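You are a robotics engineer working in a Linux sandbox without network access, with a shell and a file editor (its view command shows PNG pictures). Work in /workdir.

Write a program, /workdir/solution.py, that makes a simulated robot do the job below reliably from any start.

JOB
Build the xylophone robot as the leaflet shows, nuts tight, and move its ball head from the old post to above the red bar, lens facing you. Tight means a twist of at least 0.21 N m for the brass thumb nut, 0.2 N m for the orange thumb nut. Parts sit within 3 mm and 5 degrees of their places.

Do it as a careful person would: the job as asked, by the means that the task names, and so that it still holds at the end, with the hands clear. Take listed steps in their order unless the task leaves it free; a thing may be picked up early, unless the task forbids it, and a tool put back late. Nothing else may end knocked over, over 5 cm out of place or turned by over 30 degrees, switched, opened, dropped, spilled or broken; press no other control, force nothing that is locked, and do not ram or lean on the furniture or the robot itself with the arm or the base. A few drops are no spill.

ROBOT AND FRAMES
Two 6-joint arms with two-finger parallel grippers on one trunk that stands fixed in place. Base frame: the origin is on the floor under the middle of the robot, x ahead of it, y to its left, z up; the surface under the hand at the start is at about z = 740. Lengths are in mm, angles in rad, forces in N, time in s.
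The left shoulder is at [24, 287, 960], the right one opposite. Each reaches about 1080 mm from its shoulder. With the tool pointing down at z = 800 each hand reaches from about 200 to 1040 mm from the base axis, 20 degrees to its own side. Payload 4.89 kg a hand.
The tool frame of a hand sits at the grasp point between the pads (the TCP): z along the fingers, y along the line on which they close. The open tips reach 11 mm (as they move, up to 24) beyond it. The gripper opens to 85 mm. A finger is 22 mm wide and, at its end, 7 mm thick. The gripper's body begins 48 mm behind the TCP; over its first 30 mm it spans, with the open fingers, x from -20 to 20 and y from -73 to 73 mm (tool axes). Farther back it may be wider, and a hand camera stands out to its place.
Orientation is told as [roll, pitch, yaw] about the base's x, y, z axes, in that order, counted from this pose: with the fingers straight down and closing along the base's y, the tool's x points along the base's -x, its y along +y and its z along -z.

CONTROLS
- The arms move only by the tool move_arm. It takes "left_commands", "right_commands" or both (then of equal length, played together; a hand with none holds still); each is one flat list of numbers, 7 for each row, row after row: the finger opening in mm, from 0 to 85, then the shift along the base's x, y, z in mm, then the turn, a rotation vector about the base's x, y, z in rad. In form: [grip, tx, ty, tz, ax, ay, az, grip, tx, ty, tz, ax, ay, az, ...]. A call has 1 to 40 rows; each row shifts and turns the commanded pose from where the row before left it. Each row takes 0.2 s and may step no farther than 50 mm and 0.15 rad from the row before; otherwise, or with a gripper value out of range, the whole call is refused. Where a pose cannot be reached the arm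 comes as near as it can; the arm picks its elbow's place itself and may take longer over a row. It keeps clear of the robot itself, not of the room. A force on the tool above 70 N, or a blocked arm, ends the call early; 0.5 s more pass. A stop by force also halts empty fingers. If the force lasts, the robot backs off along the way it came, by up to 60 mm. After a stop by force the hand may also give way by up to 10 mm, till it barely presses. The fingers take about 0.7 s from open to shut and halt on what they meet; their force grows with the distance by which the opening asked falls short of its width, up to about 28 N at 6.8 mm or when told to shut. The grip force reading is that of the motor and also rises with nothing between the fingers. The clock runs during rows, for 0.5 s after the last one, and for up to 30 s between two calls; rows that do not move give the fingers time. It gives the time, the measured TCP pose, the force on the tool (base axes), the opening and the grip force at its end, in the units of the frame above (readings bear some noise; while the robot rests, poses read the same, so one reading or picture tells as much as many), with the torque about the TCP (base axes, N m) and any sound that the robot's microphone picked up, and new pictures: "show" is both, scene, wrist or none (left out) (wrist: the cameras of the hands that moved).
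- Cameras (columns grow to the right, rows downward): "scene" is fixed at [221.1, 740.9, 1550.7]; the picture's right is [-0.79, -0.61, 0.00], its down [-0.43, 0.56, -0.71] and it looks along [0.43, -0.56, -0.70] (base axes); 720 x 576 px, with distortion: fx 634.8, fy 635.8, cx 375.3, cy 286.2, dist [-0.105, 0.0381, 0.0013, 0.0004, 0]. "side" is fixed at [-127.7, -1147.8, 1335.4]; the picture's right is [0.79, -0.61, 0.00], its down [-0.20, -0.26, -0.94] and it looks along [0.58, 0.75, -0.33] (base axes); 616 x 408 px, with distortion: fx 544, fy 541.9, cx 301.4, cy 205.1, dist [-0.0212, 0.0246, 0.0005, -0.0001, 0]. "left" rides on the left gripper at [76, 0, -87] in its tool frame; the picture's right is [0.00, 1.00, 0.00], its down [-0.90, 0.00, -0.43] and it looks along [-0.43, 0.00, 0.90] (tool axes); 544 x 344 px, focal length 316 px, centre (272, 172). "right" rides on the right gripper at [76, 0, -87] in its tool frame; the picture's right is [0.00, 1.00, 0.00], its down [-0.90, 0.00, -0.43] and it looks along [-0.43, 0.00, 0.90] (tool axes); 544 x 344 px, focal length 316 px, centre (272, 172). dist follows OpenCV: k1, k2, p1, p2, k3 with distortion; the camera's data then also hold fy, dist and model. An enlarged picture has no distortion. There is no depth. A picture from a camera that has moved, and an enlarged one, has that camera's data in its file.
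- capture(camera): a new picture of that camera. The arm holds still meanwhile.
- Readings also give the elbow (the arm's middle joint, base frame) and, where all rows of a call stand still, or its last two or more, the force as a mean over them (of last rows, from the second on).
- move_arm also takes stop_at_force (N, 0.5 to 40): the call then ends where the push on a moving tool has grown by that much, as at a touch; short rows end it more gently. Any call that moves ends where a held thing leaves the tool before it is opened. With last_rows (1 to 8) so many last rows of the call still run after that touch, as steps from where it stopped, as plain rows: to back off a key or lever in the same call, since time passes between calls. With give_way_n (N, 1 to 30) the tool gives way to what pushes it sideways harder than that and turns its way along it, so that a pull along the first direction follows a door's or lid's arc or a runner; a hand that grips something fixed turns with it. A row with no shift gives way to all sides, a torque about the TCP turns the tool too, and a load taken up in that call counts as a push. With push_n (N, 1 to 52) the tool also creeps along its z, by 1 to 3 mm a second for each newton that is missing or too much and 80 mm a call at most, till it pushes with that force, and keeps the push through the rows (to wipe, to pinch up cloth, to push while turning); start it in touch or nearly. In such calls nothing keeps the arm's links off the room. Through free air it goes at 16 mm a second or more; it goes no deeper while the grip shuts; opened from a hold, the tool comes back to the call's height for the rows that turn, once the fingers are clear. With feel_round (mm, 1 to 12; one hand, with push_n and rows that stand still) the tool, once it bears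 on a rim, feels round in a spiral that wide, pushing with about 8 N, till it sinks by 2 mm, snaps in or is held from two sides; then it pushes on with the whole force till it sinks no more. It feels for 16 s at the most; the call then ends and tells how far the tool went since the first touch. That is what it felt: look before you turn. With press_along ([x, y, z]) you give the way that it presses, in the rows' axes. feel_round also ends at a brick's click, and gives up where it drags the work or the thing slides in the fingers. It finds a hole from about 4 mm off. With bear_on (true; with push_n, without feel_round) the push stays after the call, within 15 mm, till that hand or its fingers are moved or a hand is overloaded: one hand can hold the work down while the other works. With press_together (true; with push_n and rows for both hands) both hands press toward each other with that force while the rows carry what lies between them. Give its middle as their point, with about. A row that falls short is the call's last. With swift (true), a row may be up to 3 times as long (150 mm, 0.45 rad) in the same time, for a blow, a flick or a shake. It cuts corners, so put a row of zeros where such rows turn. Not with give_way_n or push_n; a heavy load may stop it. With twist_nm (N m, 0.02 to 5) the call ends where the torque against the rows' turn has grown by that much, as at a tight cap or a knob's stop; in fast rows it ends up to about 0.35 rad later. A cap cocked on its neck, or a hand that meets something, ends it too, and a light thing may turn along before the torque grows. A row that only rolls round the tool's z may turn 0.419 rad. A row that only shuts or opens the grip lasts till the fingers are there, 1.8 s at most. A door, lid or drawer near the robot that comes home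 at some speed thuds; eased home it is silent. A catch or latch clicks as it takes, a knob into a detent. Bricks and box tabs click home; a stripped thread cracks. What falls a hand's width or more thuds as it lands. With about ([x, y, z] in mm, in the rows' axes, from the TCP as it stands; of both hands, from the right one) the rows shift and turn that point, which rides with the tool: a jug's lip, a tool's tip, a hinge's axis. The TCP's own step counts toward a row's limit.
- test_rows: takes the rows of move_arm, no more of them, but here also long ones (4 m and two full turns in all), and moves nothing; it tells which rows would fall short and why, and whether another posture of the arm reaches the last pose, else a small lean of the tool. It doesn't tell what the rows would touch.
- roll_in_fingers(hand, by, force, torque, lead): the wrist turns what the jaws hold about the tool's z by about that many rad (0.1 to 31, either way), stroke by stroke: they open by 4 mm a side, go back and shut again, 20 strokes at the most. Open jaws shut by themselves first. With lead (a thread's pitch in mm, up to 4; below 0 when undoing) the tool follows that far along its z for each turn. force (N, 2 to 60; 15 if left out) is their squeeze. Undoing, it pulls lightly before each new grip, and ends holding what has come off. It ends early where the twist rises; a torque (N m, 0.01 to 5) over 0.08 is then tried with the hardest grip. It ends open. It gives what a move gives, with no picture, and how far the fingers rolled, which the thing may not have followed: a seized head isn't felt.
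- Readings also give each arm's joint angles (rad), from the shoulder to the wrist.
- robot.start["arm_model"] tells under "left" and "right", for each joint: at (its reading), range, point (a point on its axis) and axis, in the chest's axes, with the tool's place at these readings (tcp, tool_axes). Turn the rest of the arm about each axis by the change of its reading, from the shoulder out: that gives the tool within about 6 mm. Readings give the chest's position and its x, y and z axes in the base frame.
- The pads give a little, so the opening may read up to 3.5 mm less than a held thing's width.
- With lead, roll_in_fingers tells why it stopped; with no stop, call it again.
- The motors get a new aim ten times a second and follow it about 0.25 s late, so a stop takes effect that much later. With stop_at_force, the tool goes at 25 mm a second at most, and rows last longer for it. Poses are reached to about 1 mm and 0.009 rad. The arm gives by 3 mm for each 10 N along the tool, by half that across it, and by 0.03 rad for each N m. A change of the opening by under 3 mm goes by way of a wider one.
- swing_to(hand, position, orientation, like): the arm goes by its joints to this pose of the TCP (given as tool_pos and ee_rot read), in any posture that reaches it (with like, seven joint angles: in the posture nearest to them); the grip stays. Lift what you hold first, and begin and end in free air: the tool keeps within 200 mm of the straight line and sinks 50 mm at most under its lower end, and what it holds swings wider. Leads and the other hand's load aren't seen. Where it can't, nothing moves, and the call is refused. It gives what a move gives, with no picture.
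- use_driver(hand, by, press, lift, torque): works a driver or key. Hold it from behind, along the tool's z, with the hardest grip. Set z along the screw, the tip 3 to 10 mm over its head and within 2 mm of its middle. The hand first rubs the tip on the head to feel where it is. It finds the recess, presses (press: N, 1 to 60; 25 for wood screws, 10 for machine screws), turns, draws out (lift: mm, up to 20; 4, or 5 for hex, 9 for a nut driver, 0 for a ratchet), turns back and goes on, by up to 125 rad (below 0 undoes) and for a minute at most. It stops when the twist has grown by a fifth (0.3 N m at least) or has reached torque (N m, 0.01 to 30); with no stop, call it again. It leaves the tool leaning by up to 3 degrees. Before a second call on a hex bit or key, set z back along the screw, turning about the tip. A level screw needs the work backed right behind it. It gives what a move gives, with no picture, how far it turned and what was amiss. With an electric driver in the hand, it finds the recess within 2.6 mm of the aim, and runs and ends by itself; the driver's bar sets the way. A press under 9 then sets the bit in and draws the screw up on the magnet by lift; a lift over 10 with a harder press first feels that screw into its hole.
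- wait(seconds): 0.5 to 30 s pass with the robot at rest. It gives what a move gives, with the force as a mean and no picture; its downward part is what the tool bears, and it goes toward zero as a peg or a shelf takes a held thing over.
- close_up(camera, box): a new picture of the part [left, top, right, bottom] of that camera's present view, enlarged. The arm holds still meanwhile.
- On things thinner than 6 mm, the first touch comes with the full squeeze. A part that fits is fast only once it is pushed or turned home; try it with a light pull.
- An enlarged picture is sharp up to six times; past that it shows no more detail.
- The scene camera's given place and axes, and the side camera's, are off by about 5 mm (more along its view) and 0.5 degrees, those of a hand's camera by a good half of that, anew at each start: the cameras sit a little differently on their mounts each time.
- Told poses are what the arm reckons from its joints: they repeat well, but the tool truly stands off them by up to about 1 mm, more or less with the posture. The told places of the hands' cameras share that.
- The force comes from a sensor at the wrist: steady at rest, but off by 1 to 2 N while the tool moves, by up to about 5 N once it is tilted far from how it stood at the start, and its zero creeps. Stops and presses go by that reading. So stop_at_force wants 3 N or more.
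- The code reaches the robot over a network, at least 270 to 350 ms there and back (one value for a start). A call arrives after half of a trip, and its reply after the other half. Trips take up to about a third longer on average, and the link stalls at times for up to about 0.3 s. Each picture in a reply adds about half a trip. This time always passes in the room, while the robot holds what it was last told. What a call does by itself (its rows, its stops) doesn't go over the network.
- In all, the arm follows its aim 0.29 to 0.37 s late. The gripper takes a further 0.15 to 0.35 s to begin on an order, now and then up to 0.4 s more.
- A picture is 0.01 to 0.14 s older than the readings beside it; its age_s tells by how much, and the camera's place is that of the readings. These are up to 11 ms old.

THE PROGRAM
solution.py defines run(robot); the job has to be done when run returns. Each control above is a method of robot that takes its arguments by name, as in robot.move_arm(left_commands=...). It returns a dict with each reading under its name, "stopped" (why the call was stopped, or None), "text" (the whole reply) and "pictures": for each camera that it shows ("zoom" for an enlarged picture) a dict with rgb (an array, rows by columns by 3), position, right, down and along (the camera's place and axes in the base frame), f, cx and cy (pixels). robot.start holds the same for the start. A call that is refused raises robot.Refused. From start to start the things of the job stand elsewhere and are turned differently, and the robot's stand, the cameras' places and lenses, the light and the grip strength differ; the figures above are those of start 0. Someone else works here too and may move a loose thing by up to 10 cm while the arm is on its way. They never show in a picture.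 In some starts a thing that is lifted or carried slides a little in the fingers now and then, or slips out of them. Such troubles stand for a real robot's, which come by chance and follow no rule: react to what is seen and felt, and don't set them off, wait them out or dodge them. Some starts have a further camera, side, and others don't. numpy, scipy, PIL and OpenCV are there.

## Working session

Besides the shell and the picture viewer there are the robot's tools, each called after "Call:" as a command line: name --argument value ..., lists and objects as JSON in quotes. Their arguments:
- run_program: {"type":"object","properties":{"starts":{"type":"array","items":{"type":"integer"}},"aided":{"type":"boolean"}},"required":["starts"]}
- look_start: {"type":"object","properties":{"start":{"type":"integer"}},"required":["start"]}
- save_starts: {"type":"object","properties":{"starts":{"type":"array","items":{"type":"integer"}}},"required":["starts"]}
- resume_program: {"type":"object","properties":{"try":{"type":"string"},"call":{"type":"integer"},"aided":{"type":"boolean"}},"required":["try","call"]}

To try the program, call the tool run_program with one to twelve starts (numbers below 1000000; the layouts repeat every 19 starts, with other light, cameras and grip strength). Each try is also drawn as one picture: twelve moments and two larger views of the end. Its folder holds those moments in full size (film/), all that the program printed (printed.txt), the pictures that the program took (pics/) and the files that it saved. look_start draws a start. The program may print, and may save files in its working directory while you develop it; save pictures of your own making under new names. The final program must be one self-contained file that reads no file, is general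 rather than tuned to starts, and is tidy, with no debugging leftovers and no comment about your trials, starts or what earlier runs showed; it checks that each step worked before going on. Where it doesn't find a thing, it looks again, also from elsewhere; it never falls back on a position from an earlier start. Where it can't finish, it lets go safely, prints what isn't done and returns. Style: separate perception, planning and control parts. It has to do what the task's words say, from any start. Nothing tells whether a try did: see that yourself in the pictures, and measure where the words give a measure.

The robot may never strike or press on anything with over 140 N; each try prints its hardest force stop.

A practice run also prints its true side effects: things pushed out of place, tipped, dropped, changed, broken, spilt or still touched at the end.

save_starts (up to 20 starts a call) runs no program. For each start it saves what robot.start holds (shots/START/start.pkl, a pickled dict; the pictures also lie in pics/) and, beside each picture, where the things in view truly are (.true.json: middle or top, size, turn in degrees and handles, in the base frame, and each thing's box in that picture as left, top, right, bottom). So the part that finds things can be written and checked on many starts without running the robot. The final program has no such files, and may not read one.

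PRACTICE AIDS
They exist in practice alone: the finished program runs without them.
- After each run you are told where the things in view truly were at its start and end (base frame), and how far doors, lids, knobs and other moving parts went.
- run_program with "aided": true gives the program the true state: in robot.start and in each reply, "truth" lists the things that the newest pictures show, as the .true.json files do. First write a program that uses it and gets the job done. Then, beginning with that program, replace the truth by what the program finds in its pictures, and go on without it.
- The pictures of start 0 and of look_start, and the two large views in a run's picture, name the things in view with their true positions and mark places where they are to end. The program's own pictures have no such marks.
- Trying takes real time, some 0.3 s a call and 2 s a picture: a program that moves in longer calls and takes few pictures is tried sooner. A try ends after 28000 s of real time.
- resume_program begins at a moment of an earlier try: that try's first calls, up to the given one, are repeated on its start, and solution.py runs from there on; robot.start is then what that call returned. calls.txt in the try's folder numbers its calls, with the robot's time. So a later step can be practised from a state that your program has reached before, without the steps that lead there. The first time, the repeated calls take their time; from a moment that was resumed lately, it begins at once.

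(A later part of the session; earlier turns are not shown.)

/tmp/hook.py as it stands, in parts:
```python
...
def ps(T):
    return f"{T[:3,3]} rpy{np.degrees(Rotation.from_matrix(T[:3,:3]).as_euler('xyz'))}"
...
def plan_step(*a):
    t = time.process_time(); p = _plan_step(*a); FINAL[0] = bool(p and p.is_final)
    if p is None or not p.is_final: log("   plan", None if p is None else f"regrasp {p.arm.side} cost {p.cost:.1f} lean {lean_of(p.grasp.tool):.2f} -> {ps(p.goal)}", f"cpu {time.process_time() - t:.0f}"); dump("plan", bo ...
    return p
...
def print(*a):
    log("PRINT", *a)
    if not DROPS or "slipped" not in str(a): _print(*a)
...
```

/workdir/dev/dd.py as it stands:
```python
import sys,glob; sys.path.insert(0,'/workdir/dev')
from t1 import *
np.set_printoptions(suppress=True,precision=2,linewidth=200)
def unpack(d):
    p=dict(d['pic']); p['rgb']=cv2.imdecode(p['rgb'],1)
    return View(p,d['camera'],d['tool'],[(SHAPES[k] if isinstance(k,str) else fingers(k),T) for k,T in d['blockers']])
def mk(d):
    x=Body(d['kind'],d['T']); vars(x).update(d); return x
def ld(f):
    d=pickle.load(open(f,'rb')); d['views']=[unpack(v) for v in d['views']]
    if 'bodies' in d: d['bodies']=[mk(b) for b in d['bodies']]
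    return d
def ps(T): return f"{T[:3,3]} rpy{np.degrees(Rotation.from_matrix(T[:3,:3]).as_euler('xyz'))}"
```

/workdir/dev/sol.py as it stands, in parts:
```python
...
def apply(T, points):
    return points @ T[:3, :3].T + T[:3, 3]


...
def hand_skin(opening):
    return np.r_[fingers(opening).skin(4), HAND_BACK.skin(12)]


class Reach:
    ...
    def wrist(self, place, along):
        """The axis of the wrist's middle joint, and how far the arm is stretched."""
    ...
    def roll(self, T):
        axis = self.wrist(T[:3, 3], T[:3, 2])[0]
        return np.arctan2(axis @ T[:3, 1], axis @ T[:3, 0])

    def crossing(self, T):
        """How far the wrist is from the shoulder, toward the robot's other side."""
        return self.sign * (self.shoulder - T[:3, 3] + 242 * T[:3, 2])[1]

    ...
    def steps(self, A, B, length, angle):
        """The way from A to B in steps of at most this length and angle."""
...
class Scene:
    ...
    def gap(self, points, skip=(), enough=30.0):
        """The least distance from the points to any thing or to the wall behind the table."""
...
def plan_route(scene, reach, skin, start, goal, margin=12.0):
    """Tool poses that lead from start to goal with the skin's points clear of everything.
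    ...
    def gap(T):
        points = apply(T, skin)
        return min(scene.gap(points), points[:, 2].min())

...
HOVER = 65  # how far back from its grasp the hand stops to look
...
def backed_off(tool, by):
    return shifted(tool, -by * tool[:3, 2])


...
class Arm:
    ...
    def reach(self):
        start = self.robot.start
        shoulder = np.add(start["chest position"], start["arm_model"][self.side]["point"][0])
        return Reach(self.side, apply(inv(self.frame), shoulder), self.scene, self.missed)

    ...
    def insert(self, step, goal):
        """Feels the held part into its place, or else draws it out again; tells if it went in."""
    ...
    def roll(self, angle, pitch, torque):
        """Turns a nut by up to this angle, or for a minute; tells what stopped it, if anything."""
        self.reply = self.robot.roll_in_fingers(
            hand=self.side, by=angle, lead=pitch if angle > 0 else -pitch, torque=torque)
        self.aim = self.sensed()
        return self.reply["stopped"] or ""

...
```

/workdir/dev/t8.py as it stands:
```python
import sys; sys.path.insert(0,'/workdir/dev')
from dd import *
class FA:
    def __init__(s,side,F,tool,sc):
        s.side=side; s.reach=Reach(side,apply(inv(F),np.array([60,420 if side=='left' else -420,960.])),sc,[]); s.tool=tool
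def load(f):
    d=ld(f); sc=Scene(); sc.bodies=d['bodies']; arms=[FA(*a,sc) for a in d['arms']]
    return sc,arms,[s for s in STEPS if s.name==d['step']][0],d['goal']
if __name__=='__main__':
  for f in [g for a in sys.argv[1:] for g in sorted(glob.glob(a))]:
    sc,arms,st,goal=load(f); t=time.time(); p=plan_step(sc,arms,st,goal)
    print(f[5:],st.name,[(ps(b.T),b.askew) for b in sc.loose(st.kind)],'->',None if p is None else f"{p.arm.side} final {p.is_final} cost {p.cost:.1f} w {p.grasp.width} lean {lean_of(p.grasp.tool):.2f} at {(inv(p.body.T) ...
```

```bash
cd /workdir; ls runs/044_start1029/d_015*; ls runs/044_start1029/film; sed -n '148,156p' runs/044_start1029/calls.txt; cat > dev/t16.py <<'EOF'
import sys; sys.path.insert(0,'/workdir/dev')
from t8 import *
sc,arms,st,goal=load(sys.argv[1])
p=plan_step(sc,arms,st,goal); a=p.arm
hover=backed_off(p.grasp.tool,HOVER); print('hover',ps(hover),'open',p.grasp.opening,'from',ps(a.tool), 'shoulder', a.reach.shoulder)
skin=hand_skin(int(sys.argv[2]))
for m in (12,4):
    r=plan_route(sc,a.reach,skin,a.tool,hover,m)
    if r: break
print('margin',m)
poses=[a.tool]
for g in r: print('leg',ps(g)); poses+=a.reach.steps(poses[-1],g,42,0.12)+[g]
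for k,T in enumerate(poses):
    pts=apply(T,hand_skin(p.grasp.opening)); print(k,ps(T),'stretch %.0f cross %.0f roll %.2f gap %.1f'%(a.reach.wrist(T[:3,3],T[:3,2])[1],a.reach.crossing(T),a.reach.roll(T),sc.gap(pts)))
EOF
python3 dev/t16.py runs/044_start1029/d_0150_plan.pkl 85
```

```text
runs/044_start1029/d_0150_place.pkl
runs/044_start1029/d_0150_plan.pkl
runs/044_start1029/d_0152_plan.pkl
runs/044_start1029/d_0154_plan.pkl
runs/044_start1029/d_0154_review.pkl
00_0s.png
01_30s.png
02_71s.png
03_125s.png
04_185s.png
05_241s.png
06_344s.png
07_428s.png
08_594s.png
09_794s.png
10_1095s.png
11_1179s.png
148 326.0 s move_arm
149 326.4 s capture
150 327.0 s close_up
151 338.0 s move_arm
152 343.8 s move_arm
153 354.2 s move_arm
154 354.6 s capture
155 363.3 s move_arm
156 365.3 s move_arm
hover [67.9  45.6  94.24] rpy[ 180.      0.   -108.72] open 25 from [-307.22 -503.76  380.62] rpy[-179.89    0.17 -179.91] shoulder [-677.13 -301.64  220.8 ]
margin 12
leg [-368.65 -470.2   380.62] rpy[-179.89    0.17 -179.91]
leg [ 4.45 16.03 94.24] rpy[ 180.      0.   -108.72]
leg [67.9  45.6  94.24] rpy[ 180.      0.   -108.72]
0 [-307.22 -503.76  380.62] rpy[-179.89    0.17 -179.91] stretch 501 cross -202 roll 0.82 gap 30.0
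1 [-337.94 -486.98  380.62] rpy[-179.88    0.17 -179.72] stretch 479 cross -185 roll 0.86 gap 30.0
2 [-368.65 -470.2   380.62] rpy[-179.89    0.17 -179.91] stretch 460 cross -168 roll 0.89 gap 30.0
3 [-368.65 -470.2   380.62] rpy[-179.89    0.17 -179.91] stretch 460 cross -168 roll 0.89 gap 30.0
4 [-346.7  -441.6   363.78] rpy[-179.87    0.15 -173.4 ] stretch 449 cross -140 roll 0.90 gap 30.0
5 [-324.76 -413.    346.93] rpy[-179.87    0.13 -166.98] stretch 441 cross -111 roll 0.90 gap 30.0
6 [-302.81 -384.39  330.08] rpy[-179.86    0.1  -160.78] stretch 436 cross -82 roll 0.91 gap 30.0
7 [-280.86 -355.79  313.24] rpy[-179.86    0.08 -154.89] stretch 434 cross -54 roll 0.91 gap 30.0
8 [-258.91 -327.19  296.39] rpy[-179.87    0.06 -149.36] stretch 434 cross -25 roll 0.92 gap 30.0
9 [-236.97 -298.59  279.55] rpy[-179.87    0.05 -144.22] stretch 438 cross 3 roll 0.92 gap 30.0
10 [-215.02 -269.99  262.7 ] rpy[-179.88    0.03 -139.48] stretch 445 cross 32 roll 0.93 gap 30.0
11 [-193.07 -241.38  245.85] rpy[-179.89    0.02 -135.11] stretch 455 cross 61 roll 0.94 gap 30.0
12 [-171.12 -212.78  229.01] rpy[-179.9     0.01 -131.11] stretch 468 cross 89 roll 0.94 gap 30.0
13 [-149.18 -184.18  212.16] rpy[-179.92    0.01 -127.44] stretch 484 cross 118 roll 0.95 gap 30.0
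14 [-127.23 -155.58  195.31] rpy[-179.93    0.   -124.07] stretch 502 cross 146 roll 0.95 gap 30.0
15 [-105.28 -126.98  178.47] rpy[-179.94   -0.   -120.98] stretch 522 cross 175 roll 0.96 gap 30.0
16 [-83.34 -98.37 161.62] rpy[-179.95   -0.   -118.13] stretch 545 cross 203 roll 0.96 gap 30.0
17 [-61.39 -69.77 144.78] rpy[-179.96   -0.01 -115.5 ] stretch 569 cross 232 roll 0.97 gap 30.0
18 [-39.44 -41.17 127.93] rpy[-179.98   -0.   -113.07] stretch 595 cross 261 roll 0.97 gap 19.3
19 [-17.49 -12.57 111.08] rpy[-179.99   -0.   -110.82] stretch 622 cross 289 roll 0.98 gap 0.3
20 [ 4.45 16.03 94.24] rpy[ 180.      0.   -108.72] stretch 650 cross 318 roll 0.99 gap 3.0
21 [ 4.45 16.03 94.24] rpy[ 180.      0.   -108.72] stretch 650 cross 318 roll 0.99 gap 3.0
22 [36.18 30.82 94.24] rpy[-180.     0.  -108.7] stretch 685 cross 332 roll 0.98 gap 13.5
23 [67.9  45.6  94.24] rpy[-180.      0.   -108.72] stretch 720 cross 347 roll 0.97 gap 22.3
24 [67.9  45.6  94.24] rpy[ 180.      0.   -108.72] stretch 720 cross 347 roll 0.97 gap 22.3
```

```bash
cd /workdir; wc -l dev/src/*.py; cat dev/src/1_geometry.py dev/src/2_catalogue.py
```

```text
  291 dev/src/1_geometry.py
  256 dev/src/2_catalogue.py
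  316 dev/src/3_perception.py
  285 dev/src/4_search.py
  372 dev/src/5_planning.py
  303 dev/src/6_control.py
  244 dev/src/7_job.py
 2067 total
"""Builds the xylophone robot of the leaflet and moves its ball head over the red bar.

Perception fits edge models of the parts to the hand cameras' pictures, planning picks grasps
and paths that are in reach and clear of everything seen, and control carries them out by feel.
Places are given in the bench frame: its origin is on the table under the xylophone's square
post, x points from the bars toward the beam, z up. Lengths are in mm, angles in rad.
"""
import contextlib
import functools
import itertools
from collections import namedtuple

import cv2
import numpy as np
from numpy.linalg import inv, norm
from scipy.optimize import least_squares
from scipy.spatial import ConvexHull
from scipy.spatial.transform import Rotation

# ======================================================================================
# Geometry
# ======================================================================================

X, Y, Z = np.eye(3)
PI = np.pi


def pose(place=(0, 0, 0), yaw=0.0, pitch=0.0, roll=0.0):
    T = np.eye(4)
    T[:3, :3] = Rotation.from_euler("xyz", (roll, pitch, yaw)).as_matrix()
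    T[:3, 3] = place
    return T


def nudge(six):
    """The pose made of a shift and a rotation vector."""
    T = np.eye(4)
    T[:3, :3] = Rotation.from_rotvec(six[3:]).as_matrix()
    T[:3, 3] = six[:3]
    return T


def from_axes(place, y, z):
    T = np.eye(4)
    T[:3] = np.column_stack([np.cross(y, z), y, z, place])
    return T


def apply(T, points):
    return points @ T[:3, :3].T + T[:3, 3]


def shifted(T, by):
    moved = T.copy()
    moved[:3, 3] += by
    return moved


def turn_between(A, B):
    return Rotation.from_matrix(B[:3, :3] @ A[:3, :3].T).as_rotvec()


def is_near(A, B, distance, angle=0.4):
    return norm((A - B)[:3, 3]) < distance and norm(turn_between(A, B)) < angle


def unit(v):
    return v / norm(v, axis=-1, keepdims=True)


def grid(*axes):
    return np.stack(np.meshgrid(*axes, indexing="ij"), -1).reshape(-1, len(axes))


def span(half, step):
    """Values from -half to half, zero among them."""
    count = int(round(half / step))
    return np.arange(-count, count + 1) * step


def rectangle(length, width, middle=(0, 0), yaw=0.0):
    corners = np.array([[1, 1], [-1, 1], [-1, -1], [1, -1]]) * [length / 2, width / 2]
    return corners @ pose(yaw=yaw)[:2, :2].T + middle


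def circle(radius, middle=(0, 0), sides=32):
    angles = np.arange(sides) * 2 * PI / sides
    return radius * np.column_stack([np.cos(angles), np.sin(angles)]) + middle


def rounded_rectangle(length, width, radius, middle):
    arc = circle(radius, sides=12)
    corners = rectangle(length - 2 * radius, width - 2 * radius, middle)
    return np.concatenate([c + np.roll(arc, -3 * k, 0)[:4] for k, c in enumerate(corners)])


def at_height(outline, z):
    return np.column_stack([outline, np.full(len(outline), z)])


def ring_about_x(radius, x, z=0.0, sides=32):
    return at_height(circle(radius, (0, z), sides), x)[:, [2, 0, 1]]


def box_corners(xs, ys, zs):
    return grid(xs, ys, zs).astype(float)


class Shape:
    """A rigid thing: the edges that a camera sees on it, and the convex solids that it fills."""

    def __init__(self):
        self.segments, self.tubes, self.balls, self.solids = [], [], [], []
        self._samples = {}

    def loop(self, points):
        self.segments += list(zip(points, np.roll(points, -1, 0)))
        return self

    def solid(self, points):
        self.solids.append(ConvexHull(points))
        return self

    def prism(self, outline, low, high, top=None, corners=True):
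        below, above = at_height(outline, low), at_height(outline if top is None else top, high)
        if top is None:
            self.loop(below)
        if corners:
            self.segments += list(zip(below, above))
        return self.loop(above).solid(np.r_[below, above])

    def cylinder(self, radius, low, high, middle=(0, 0), ends=True):
        rim = circle(radius, middle, 16)
        self.tubes.append((np.r_[middle, low], np.r_[middle, high], radius))
        if ends:
            self.loop(at_height(circle(radius, middle), low))
            self.loop(at_height(circle(radius, middle), high))
        return self.solid(np.r_[at_height(rim, low), at_height(rim, high)])

    def ball(self, middle, radius, flat=np.inf):
        self.balls.append((np.array(middle, float), radius))
        levels = np.maximum(radius * np.sin(np.linspace(-1.3, 1.3, 7)), -flat)
        rings = [at_height(circle(np.sqrt(radius**2 - z**2), sides=12), z) for z in levels]
        return self.solid(np.concatenate(rings) + middle)

    def faces(self):
        """For each solid, its planes as rows of an outward normal and an offset."""
        return [np.unique(hull.equations.round(4), axis=0) for hull in self.solids]

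    def _stacked(self):
        return np.concatenate(self.faces), np.cumsum([0] + [len(f) for f in self.faces[:-1]])

    def corners(self):
        return np.concatenate([hull.points[hull.vertices] for hull in self.solids])

    def middle(self):
        return (self.corners.min(0) + self.corners.max(0)) / 2

    def radius(self):
        return norm(self.corners - self.middle, axis=1).max()

    def centre_of_mass(self):
        middles = [hull.points[hull.vertices].mean(0) for hull in self.solids]
        return np.average(middles, 0, [hull.volume for hull in self.solids])

    def core(self):
        """A few dozen points inside, some way from the surface."""
        half = np.ptp(self.corners, axis=0) / 2
        points = self.middle + grid(*(span(h, h / 8) for h in half))
        points = points[self.distance(points) < -1.9]
        return points[np.random.default_rng(0).permutation(len(points))[:30]]

    @functools.lru_cache(None)
    def skin(self, step):
        """Points spread over the surface, the corners among them."""
        points = [self.corners]
        for hull in self.solids:
            for triangle in hull.points[hull.simplices]:
                count = int(norm(triangle - np.roll(triangle, 1, 0), axis=1).max() / step) + 1
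                weights = grid(range(count + 1), range(count + 1)) / count
                weights = weights[weights.sum(1) < 1.001]
                points.append(triangle[0] + weights @ (triangle[1:] - triangle[0]))
        points = np.concatenate(points)
        return points[np.unique(np.round(points / step), axis=0, return_index=True)[1]]

    def distance(self, points):
        """How far each point is outside, at the least; below zero inside."""
        planes, starts = self._stacked
        return np.maximum.reduceat(points @ planes[:, :3].T + planes[:, 3], starts, 1).min(1)

    def tops(self, points, up):
        """How far it reaches above each point, along up; zero where it is not over the point."""
        planes, starts = self._stacked
        gain = planes[:, :3] @ up + 1e-9
        crossing = -(points @ planes[:, :3].T + planes[:, 3]) / gain
        enter = np.maximum.reduceat(np.where(gain < 0, crossing, 0), starts, 1)
        leave = np.minimum.reduceat(np.where(gain > 0, crossing, np.inf), starts, 1)
        return np.where(enter < leave, leave, 0).max(1)

    def surface(self, *ways):
        """Points where its core shows to the outside, as many toward each of the ways."""
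        return np.concatenate([points + np.outer(self.tops(points, way), way)
                               for points, way in zip(np.array_split(self.core, len(ways)), ways)])

    def hides(self, points, eye):
        planes, starts = self._stacked
        here = points @ planes[:, :3].T + planes[:, 3] + 0.15
        gain = planes[:, :3] @ eye + planes[:, 3] + 0.15 - here + 1e-9
        crossing = -here / gain
        enter = np.maximum.reduceat(np.where(gain < 0, crossing, 0), starts, 1)
        leave = np.minimum.reduceat(np.where(gain > 0, crossing, 1), starts, 1)
        hidden = (np.maximum(enter, 0) < np.minimum(leave, 1)).any(1)
        for middle, radius in self.balls:
            rays = unit(eye - points)
            ahead = ((middle - points) * rays).sum(1)
            miss = norm(points + ahead[:, None] * rays - middle, axis=1)
            hidden |= (ahead > 0) & (miss < radius - 0.2)
        return hidden

    def outline(self, eye, step):
        """Points on the edges and silhouettes that are seen from eye, with their tangents."""
        if step not in self._samples:
            self._samples[step] = sample_segments(self.segments, step)
        pieces = [self._samples[step]]
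        for a, b, radius in self.tubes:
            along = unit(b - a)
            toward = eye - a - along * (along @ (eye - a))
            ratio = radius / max(norm(toward), radius)
            if ratio < 1:
                toward = unit(toward)
                side = np.sqrt(1 - ratio**2) * np.cross(along, toward)
                offsets = radius * np.array([ratio * toward + side, ratio * toward - side])
                pieces += [sample_segments([(a + o, b + o)], step) for o in offsets]
        for middle, radius in self.balls:
            toward, ratio = unit(eye - middle), radius / norm(eye - middle)
            plane = from_axes(middle, unit(np.cross(toward, (0.6, 0.8, 0))), toward)
            rim = at_height(circle(1, sides=max(8, int(2 * PI * radius / step))), 0)
            points = apply(plane, radius * (rim * np.sqrt(1 - ratio**2) + ratio * Z))
            pieces.append((points, np.cross(Z, rim) @ plane[:3, :3].T))
        points, tangents = (np.concatenate(column) for column in zip(*pieces))
        seen = ~self.hides(points, eye)
        return points[seen], tangents[seen]


def sample_segments(segments, step):
    starts, ends = np.array(segments, float).reshape(-1, 2, 3).transpose(1, 0, 2)
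    lengths = norm(ends - starts, axis=1)
    stations = np.arange(step / 2, lengths.sum(), step)
    index = np.searchsorted(np.cumsum(lengths), stations)
    tangents = unit(ends - starts)[index]
    return ends[index] - tangents * (np.cumsum(lengths)[index] - stations)[:, None], tangents


def lowest(shape, T):
    return apply(T, shape.corners)[:, 2].min()


def resting(shape, up):
    """The pose of a shape that lies with this side up and its middle over the origin."""
    T = inv(from_axes(np.zeros(3), unit(np.cross(up, X if abs(up[0]) < 0.8 else Z)), up))
    return shifted(T, -np.r_[apply(T, shape.middle)[:2], (shape.corners @ up).min()])


class Body:
    """A thing of the catalogue at a pose."""

    def __init__(self, kind, T, fixed=False, askew=False):
        self.kind, self.T, self.fixed = kind, T, fixed
        self.askew = askew  # whether its height and lean are in doubt
        self.sureness = 1.0
        self.examined = False  # whether it has been seen closely from several sides
        self.moved = False  # whether a hand has set it down on the open table
        self.exit = 20 * Z  # the shift that frees it from where it is
        self.thread = None  # the pitch of a thread that it may be caught on

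    @property
    def shape(self):
        return SHAPES[self.kind]

    @property
    def middle(self):
        return apply(self.T, self.shape.middle)


# ======================================================================================
# Catalogue: the gripper, the kit, and where the leaflet puts each part
# ======================================================================================

CAMERA_MOUNT = from_axes((76.35, 0, -86.4), Y, (-np.sin(0.4448), 0, np.cos(0.4448)))
CAMERA_MOUNT = CAMERA_MOUNT @ pose(yaw=PI / 2)
FOCAL, PICTURE = 316.0, np.array([544, 344])
LINK = 84.85  # from a link's hole to its stud or peg
TENONS = [(2.2, y) for y in (99.0, 165.0, 231.0)]
RED_BAR = np.array([-114.0, 0.0, 32.0])
TABLE = np.array([[-490.0, -600.0], [300.0, 735.0]])
HEAD_AT_START = pose((4, -105.8, 66), yaw=PI / 2)


def fingertip(opening):
    """How far the fingertips reach beyond the TCP."""
    return -32.65 + np.sqrt(57.15**2 - (opening / 2 - 5.4) ** 2)


@functools.lru_cache(None)
def fingers(opening):
    shape, tip, inner = Shape(), fingertip(opening), opening / 2
    for side in (-1, 1):
        def slab(half_width, near, far, z):
            return box_corners((-half_width, half_width), (side * near, side * far), (z,))

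        shape.solid(np.r_[slab(11, inner, inner + 7, tip), slab(11, inner, inner + 7, tip - 38)])
        shape.solid(np.r_[slab(7, inner + 7, inner + 10, tip - 4),
                          slab(8, inner + 1, inner + 14, tip - 9),
                          slab(8, inner + 1, inner + 17, tip - 38)])
        shape.solid(np.r_[slab(9, inner + 2, inner + 16, tip - 36),
                          slab(13, inner + 2, inner + 31, tip - 44),
                          slab(19, inner + 1, inner + 12, tip - 46),
                          slab(19, 6, 30, tip - 88),
                          slab(14, 6, min(75, inner + 60), tip - 86)])
    return shape


def hand_back():
    """The palm, the wrist and the camera."""
    shape = Shape().solid(np.r_[box_corners((-20, 20), (-20, 20), (-48,)),
                                box_corners((-30, 30), (-64, 64), (-85,))])
    shape.cylinder(44, -160, -85).cylinder(55, -300, -160)
    shape.solid(box_corners((40, 100), (-21, 21), (-124, -81)))
    return shape.solid(box_corners((-54, -30), (-15, 15), (-124, -85)))


def stud(shape, radius, low, high, middle=(0, 0)):
    shape.cylinder(radius, low, high - 1, middle, ends=False)
    return shape.loop(at_height(circle(radius - 1, middle), high))


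def peg(shape, size, low, high, middle=(0, 0), yaw=0.0, chamfer=1.2, taper=2.0):
    """A square or oblong pin with a chamfered end."""
    outline = rectangle(*size, middle, yaw)
    top = rectangle(*np.subtract(size, 2 * chamfer), middle, yaw)
    return shape.prism(outline, low, high - taper).prism(outline, high - taper, high, top)


def xylophone():
    shape = Shape().solid(box_corners((-186, 42), (-134, 268), (0, 6)))
    shape.solid(box_corners((-30.1, 35.6), (-127, 259), (0, 39.1)))
    shape.segments += [((x, -115, 39.1), (x, 245, 39.1)) for x in (-30.1, 35.6)]
    shape.solid(np.r_[box_corners((-157, -71), (-112,), (6, 32)),
                      box_corners((-178, -50), (244,), (6, 32))])
    for nail in grid((-141.85, -86.1), 32.86 * np.arange(-3, 8)):
        shape.loop(at_height(circle(2, nail, 12), 33))
    for middle in TENONS:
        peg(shape, (32, 14), 39.1, 48.5, middle)
    stud(peg(shape, (10, 10), 39.1, 106.1, yaw=PI / 4), 3.95, 106.1, 120)
    old_post = HEAD_AT_START[:2, 3]
    shape.cylinder(12.9, 39.1, 66, old_post, ends=False)
    return shape.solid(box_corners((-4, 4), (-4, 4), (66, 80)) + np.r_[old_post, 0])


def trim():
    """The outlines of the xylophone's plate, beam and bars, not exact enough to measure by."""
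    shape = Shape().prism(rectangle(228, 400, (-72, 66)), 0, 6)
    shape.prism(rectangle(66, 386, (2.7, 66)), 6, 39)
    for k in range(-3, 8):
        shape.loop(at_height(rectangle(100 + 3.7 * k, 27, (RED_BAR[0], 32.86 * k)), 32))
    return shape


def leaflet():
    sheet = np.array([[0, 210, 1], [148, 210, 258], [148, -210, 258], [0, -210, 1]], float)
    return Shape().loop(sheet).solid(np.r_[sheet, box_corners((0, 192), (-210, 210), (0,))])


def rack():
    shape = Shape()
    for side in (-1, 1):
        shape.prism(rectangle(9.8, 169.5, (40 * side, 0)), 0, 16.3)
        shape.prism(rectangle(70, 9.3, (0, 30.8 * side)), 0, 4, corners=False)
    return shape


def carriage():
    shape = Shape().prism(rectangle(60.7, 27.7), 0, 31).loop(at_height(rectangle(33, 15), 0))
    return shape.loop(at_height(circle(9.7, (16.5, 0)), 31)).loop(ring_about_x(4.5, -30.35, 23))


def solenoid():
    shape = Shape().cylinder(8.85, 0, 35).cylinder(3, 36, 40.5)
    return shape.loop(at_height(circle(8.85), 17)).loop(at_height(circle(8.85), 31))


def mallet():
    """Its origin is at the tip, which points along x."""
    shape = Shape().ball((-114.3, 0, 0), 11).loop(ring_about_x(2.2, 0, sides=12))
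    shape.tubes.append((-104 * X, -1.5 * X, 2.88))
    return shape.solid(np.r_[ring_about_x(3, -104, sides=8), ring_about_x(3, -1, sides=8)])


def sleeve(radius, height, bore):
    shape = Shape().cylinder(radius, 0, height)
    return shape.loop(at_height(circle(bore), 0)).loop(at_height(circle(bore), height))


def thumb_nut(radius, bore):
    shape = Shape().cylinder(0.972 * radius, 4, 15).cylinder(radius - 3.2, 0, 4)
    return shape.loop(at_height(circle(bore), 0)).loop(at_height(circle(bore), 15))


def link():
    """Its origin is under its hole, and it points along x."""
    shape = Shape().prism(rounded_rectangle(116.6, 27.6, 5.5, (LINK / 2, 0)), 0, 12, corners=False)
    hole = rectangle(10.8, 10.8)
    return shape.loop(at_height(hole, 0)).loop(at_height(hole, 12))


def ball_head():
    """Its origin is under its socket, and its lens looks along x."""
    shape = Shape().ball((0, 0, 23), 28, flat=23).loop(at_height(rectangle(9, 9), 0))
    shape.loop(at_height(circle(15.9), 0))
    shape.loop(at_height(circle(23.5), 38.6)).loop(at_height(circle(22.5), 40))
    shape.loop(ring_about_x(13, 24.9, 23)).loop(ring_about_x(9, 31, 23))
    shape.tubes.append((np.array([24.8, 0, 23]), np.array([29.5, 0, 23]), 13.0))
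    return shape.solid(np.r_[ring_about_x(13, 24.8, 23, 16), ring_about_x(13, 30.5, 23, 16)])


SHAPES = {
    "xylophone": xylophone(),
    "leaflet": leaflet(),
    "rack": rack(),
    "carriage": carriage(),
    "solenoid": solenoid(),
    "mallet": mallet(),
    "column": sleeve(15.9, 55, 7.5),
    "collar": sleeve(13.8, 12, 6.1),
    "brass nut": thumb_nut(15, 4.25),
    "orange nut": thumb_nut(13, 3.25),
    "lower link": stud(peg(link(), (10, 10), 12, 23, (LINK, 0), 0, 2, 3), 3, 23, 36, (LINK, 0)),
    "upper link": peg(link(), (8, 8), 12, 37, (LINK, 0), PI / 4, 1),
    "head": ball_head(),
}
HAND_BACK, TRIM = hand_back(), trim()

# The logarithms of red / green, blue / green and green, each less the table's: middle, spread.
COLOURS = {
    "pale": ((0.16, -0.16, 0.6), (0.09, 0.12, 0.85)),
    "dark": ((0.16, -0.10, -1.1), (0.11, 0.12, 0.95)),
    "steel": ((0.16, -0.13, -0.3), (0.12, 0.13, 1.9)),
    "copper": ((0.65, -0.5, -0.7), (0.42, 0.65, 1.4)),
    "wood": ((0.26, -0.42, 0.3), (0.14, 0.21, 0.7)),
    "violet": ((0.1, 0.25, -0.6), (0.12, 0.2, 0.7)),
    "brass": ((0.36, -1.25, 0.0), (0.16, 0.6, 0.8)),
    "orange": ((0.72, -1.0, -0.1), (0.32, 0.55, 0.95)),
    "teal": ((-0.5, -0.05, 0.0), (0.33, 0.12, 0.9)),
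}

# A place to hold a part by: a point between the pads, the line they close on, and its drawback.
# A nip that is not firm serves only to move the part to an open place.
Nip = namedtuple("Nip", "point axis width cost firm", defaults=[True])


def round_nips(width, length, *heights, cost=0):
    """Nips across a round part, with spares for when it is upside down or in a narrow place."""
    axes = at_height(circle(1, sides=24)[:12], 0)
    nips = [Nip(z * Z, axis, width, cost + 2 * k) for k, z in enumerate(heights) for axis in axes]
    nips += [Nip((length - heights[0]) * Z, axis, width, cost + 3, False) for axis in axes]
    return nips + [Nip(length / 2 * Z, Z, length, cost + 8, False)]


CARRIAGE_NIPS = [Nip(np.array([x, 0, z]), axis, width, cost) for x, z, axis, width, cost in (
    (0, 15, Y, 28, 0), (0, 24, Y, 28, 1), (14, 15, Y, 28, 2), (-14, 15, Y, 28, 2),
    (0, 15, X, 61, 3), (0, 24, X, 61, 4))]
LINK_NIPS = [Nip(np.array([x, 0, 10.3]), Y, 28, cost)
             for x, cost in ((5, 0), (18, 2), (42, 7), (75, 12))]
LINK_NIPS += [Nip(np.array([42, 0, 3]), Y, 28, 7, False)]
LINK_NIPS += [Nip(np.array([x, y, 6]), Z, 12, 6, False) for x in (42, 15, 62) for y in (-10, 10)]
MALLET_NIPS = [Nip(-48 * X, Y, 6, 0), Nip(-66 * X, Y, 6, 2)]
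MALLET_NIPS += [Nip(-x * X, Y, 6, 6, False) for x in (88, 77, 34, 20)]
MALLET_NIPS += [Nip(-114.3 * X, axis, 22, 8, False) for axis in (Y, unit(Y + X), unit(Y - X))]
HEAD_NIPS = [Nip(16 * Z, Y, 56, 0)] + round_nips(57, 51, 23, cost=8)

# The directions of a part that may be up when it lies on the table, the proper one first.
ROLLER_RESTS, NUT_RESTS, BOX_RESTS = [Z, X], [Z, X, -Z], [Z, X, -X, Y, -Y, -Z]
MALLET_RESTS = [unit(Z - 0.07 * X)]
LINK_RESTS = BOX_RESTS[:5] + [unit(Y - 0.43 * Z), unit(-Y - 0.43 * Z), unit(0.25 * X - Z)]

# The colours that a part may show between two heights.
Coat = namedtuple("Coat", "colours low high", defaults=[-99, 99])
PALE, DARK = [Coat(("pale",))], [Coat(("dark",))]
SOLENOID_COATS = [Coat(("steel",), -1, 16), Coat(("copper",), 18, 30), Coat(("steel",), 32, 41)]

# count: how many the kit has; repeats: how often it looks the same in a turn about z (0: round)
Kind = namedtuple("Kind", "count coats repeats rests nips")
KIT = {
    "rack": Kind(1, DARK, 2, [Z], []),
    "carriage": Kind(3, PALE, 1, BOX_RESTS, CARRIAGE_NIPS),
    "solenoid": Kind(3, SOLENOID_COATS, 0, ROLLER_RESTS, round_nips(18, 40, 28, 18)),
    "mallet": Kind(3, [Coat(("wood", "violet"))], 1, MALLET_RESTS, MALLET_NIPS),
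    "column": Kind(1, PALE, 0, ROLLER_RESTS, round_nips(32, 55, 42, 28)),
    "collar": Kind(1, DARK, 0, ROLLER_RESTS, round_nips(28, 12, 10.3, 6)),
    "brass nut": Kind(1, [Coat(("brass",))], 0, NUT_RESTS, round_nips(29, 15, 10.5)),
    "orange nut": Kind(1, [Coat(("orange",))], 0, NUT_RESTS, round_nips(25.5, 15, 10.5)),
    "lower link": Kind(1, PALE, 1, LINK_RESTS, LINK_NIPS),
    "upper link": Kind(1, [Coat(("teal",))], 1, LINK_RESTS, LINK_NIPS),
    "head": Kind(1, [Coat(("pale", "dark"))], 1, [Z], HEAD_NIPS),
}
AS_LAID_OUT = [(kind, pose(17 * Z * (kind == "mallet"))) for kind in KIT if kind != "head"]


class Step(namedtuple("Step", "name kind parent place way entry thread", defaults=[None])):
    """A part goes to a place on its parent, along a way; for the last entry mm it is engaged.

    For a nut, thread is the pitch.
    """

    @property
    def lean(self):
        """How far the hand may lean as it puts the part in."""
        return 0.06 if self.thread else 0.45


# The leaflet shows the orange nut and the collar in one step. The nut comes first here, as the
# upper link hangs askew until it is clamped.
STEPS = [
    *(Step(f"carriage {k}", "carriage", "xylophone", pose((x, y, 39.1)), -Z, 9.5)
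      for k, (x, y) in enumerate(TENONS, 1)),
    *(Step(f"solenoid {k}", "solenoid", f"carriage {k}", pose((x + 16.5, y, 54.8)), -Z, 15.5)
      for k, (x, y) in enumerate(TENONS, 1)),
    *(Step(f"mallet {k}", "mallet", f"carriage {k}", pose((x, y, 62.1)), X, 30.5)
      for k, (x, y) in enumerate(TENONS, 1)),
    Step("column", "column", "xylophone", pose((0, 0, 39.1)), -Z, 81),
    Step("lower link", "lower link", "xylophone", pose((0, 0, 94.1), -0.75 * PI), -Z, 26),
    Step("brass nut", "brass nut", "xylophone", pose((0, 0, 106.1)), -Z, 14, 1.25),
    Step("upper link", "upper link", "lower link", pose((-60, -60, 106.1), 0.75 * PI), -Z, 24),
    Step("orange nut", "orange nut", "lower link", pose((-60, -60, 118.1)), -Z, 12, 1.0),
    Step("collar", "collar", "upper link", pose((-120, 0, 118.1)), -Z, 25),
    Step("head", "head", "upper link", pose((-120, 0, 130.1), PI), -Z, 13),
]
PLACES = {"xylophone": np.eye(4), **{step.name: step.place for step in STEPS}}
```

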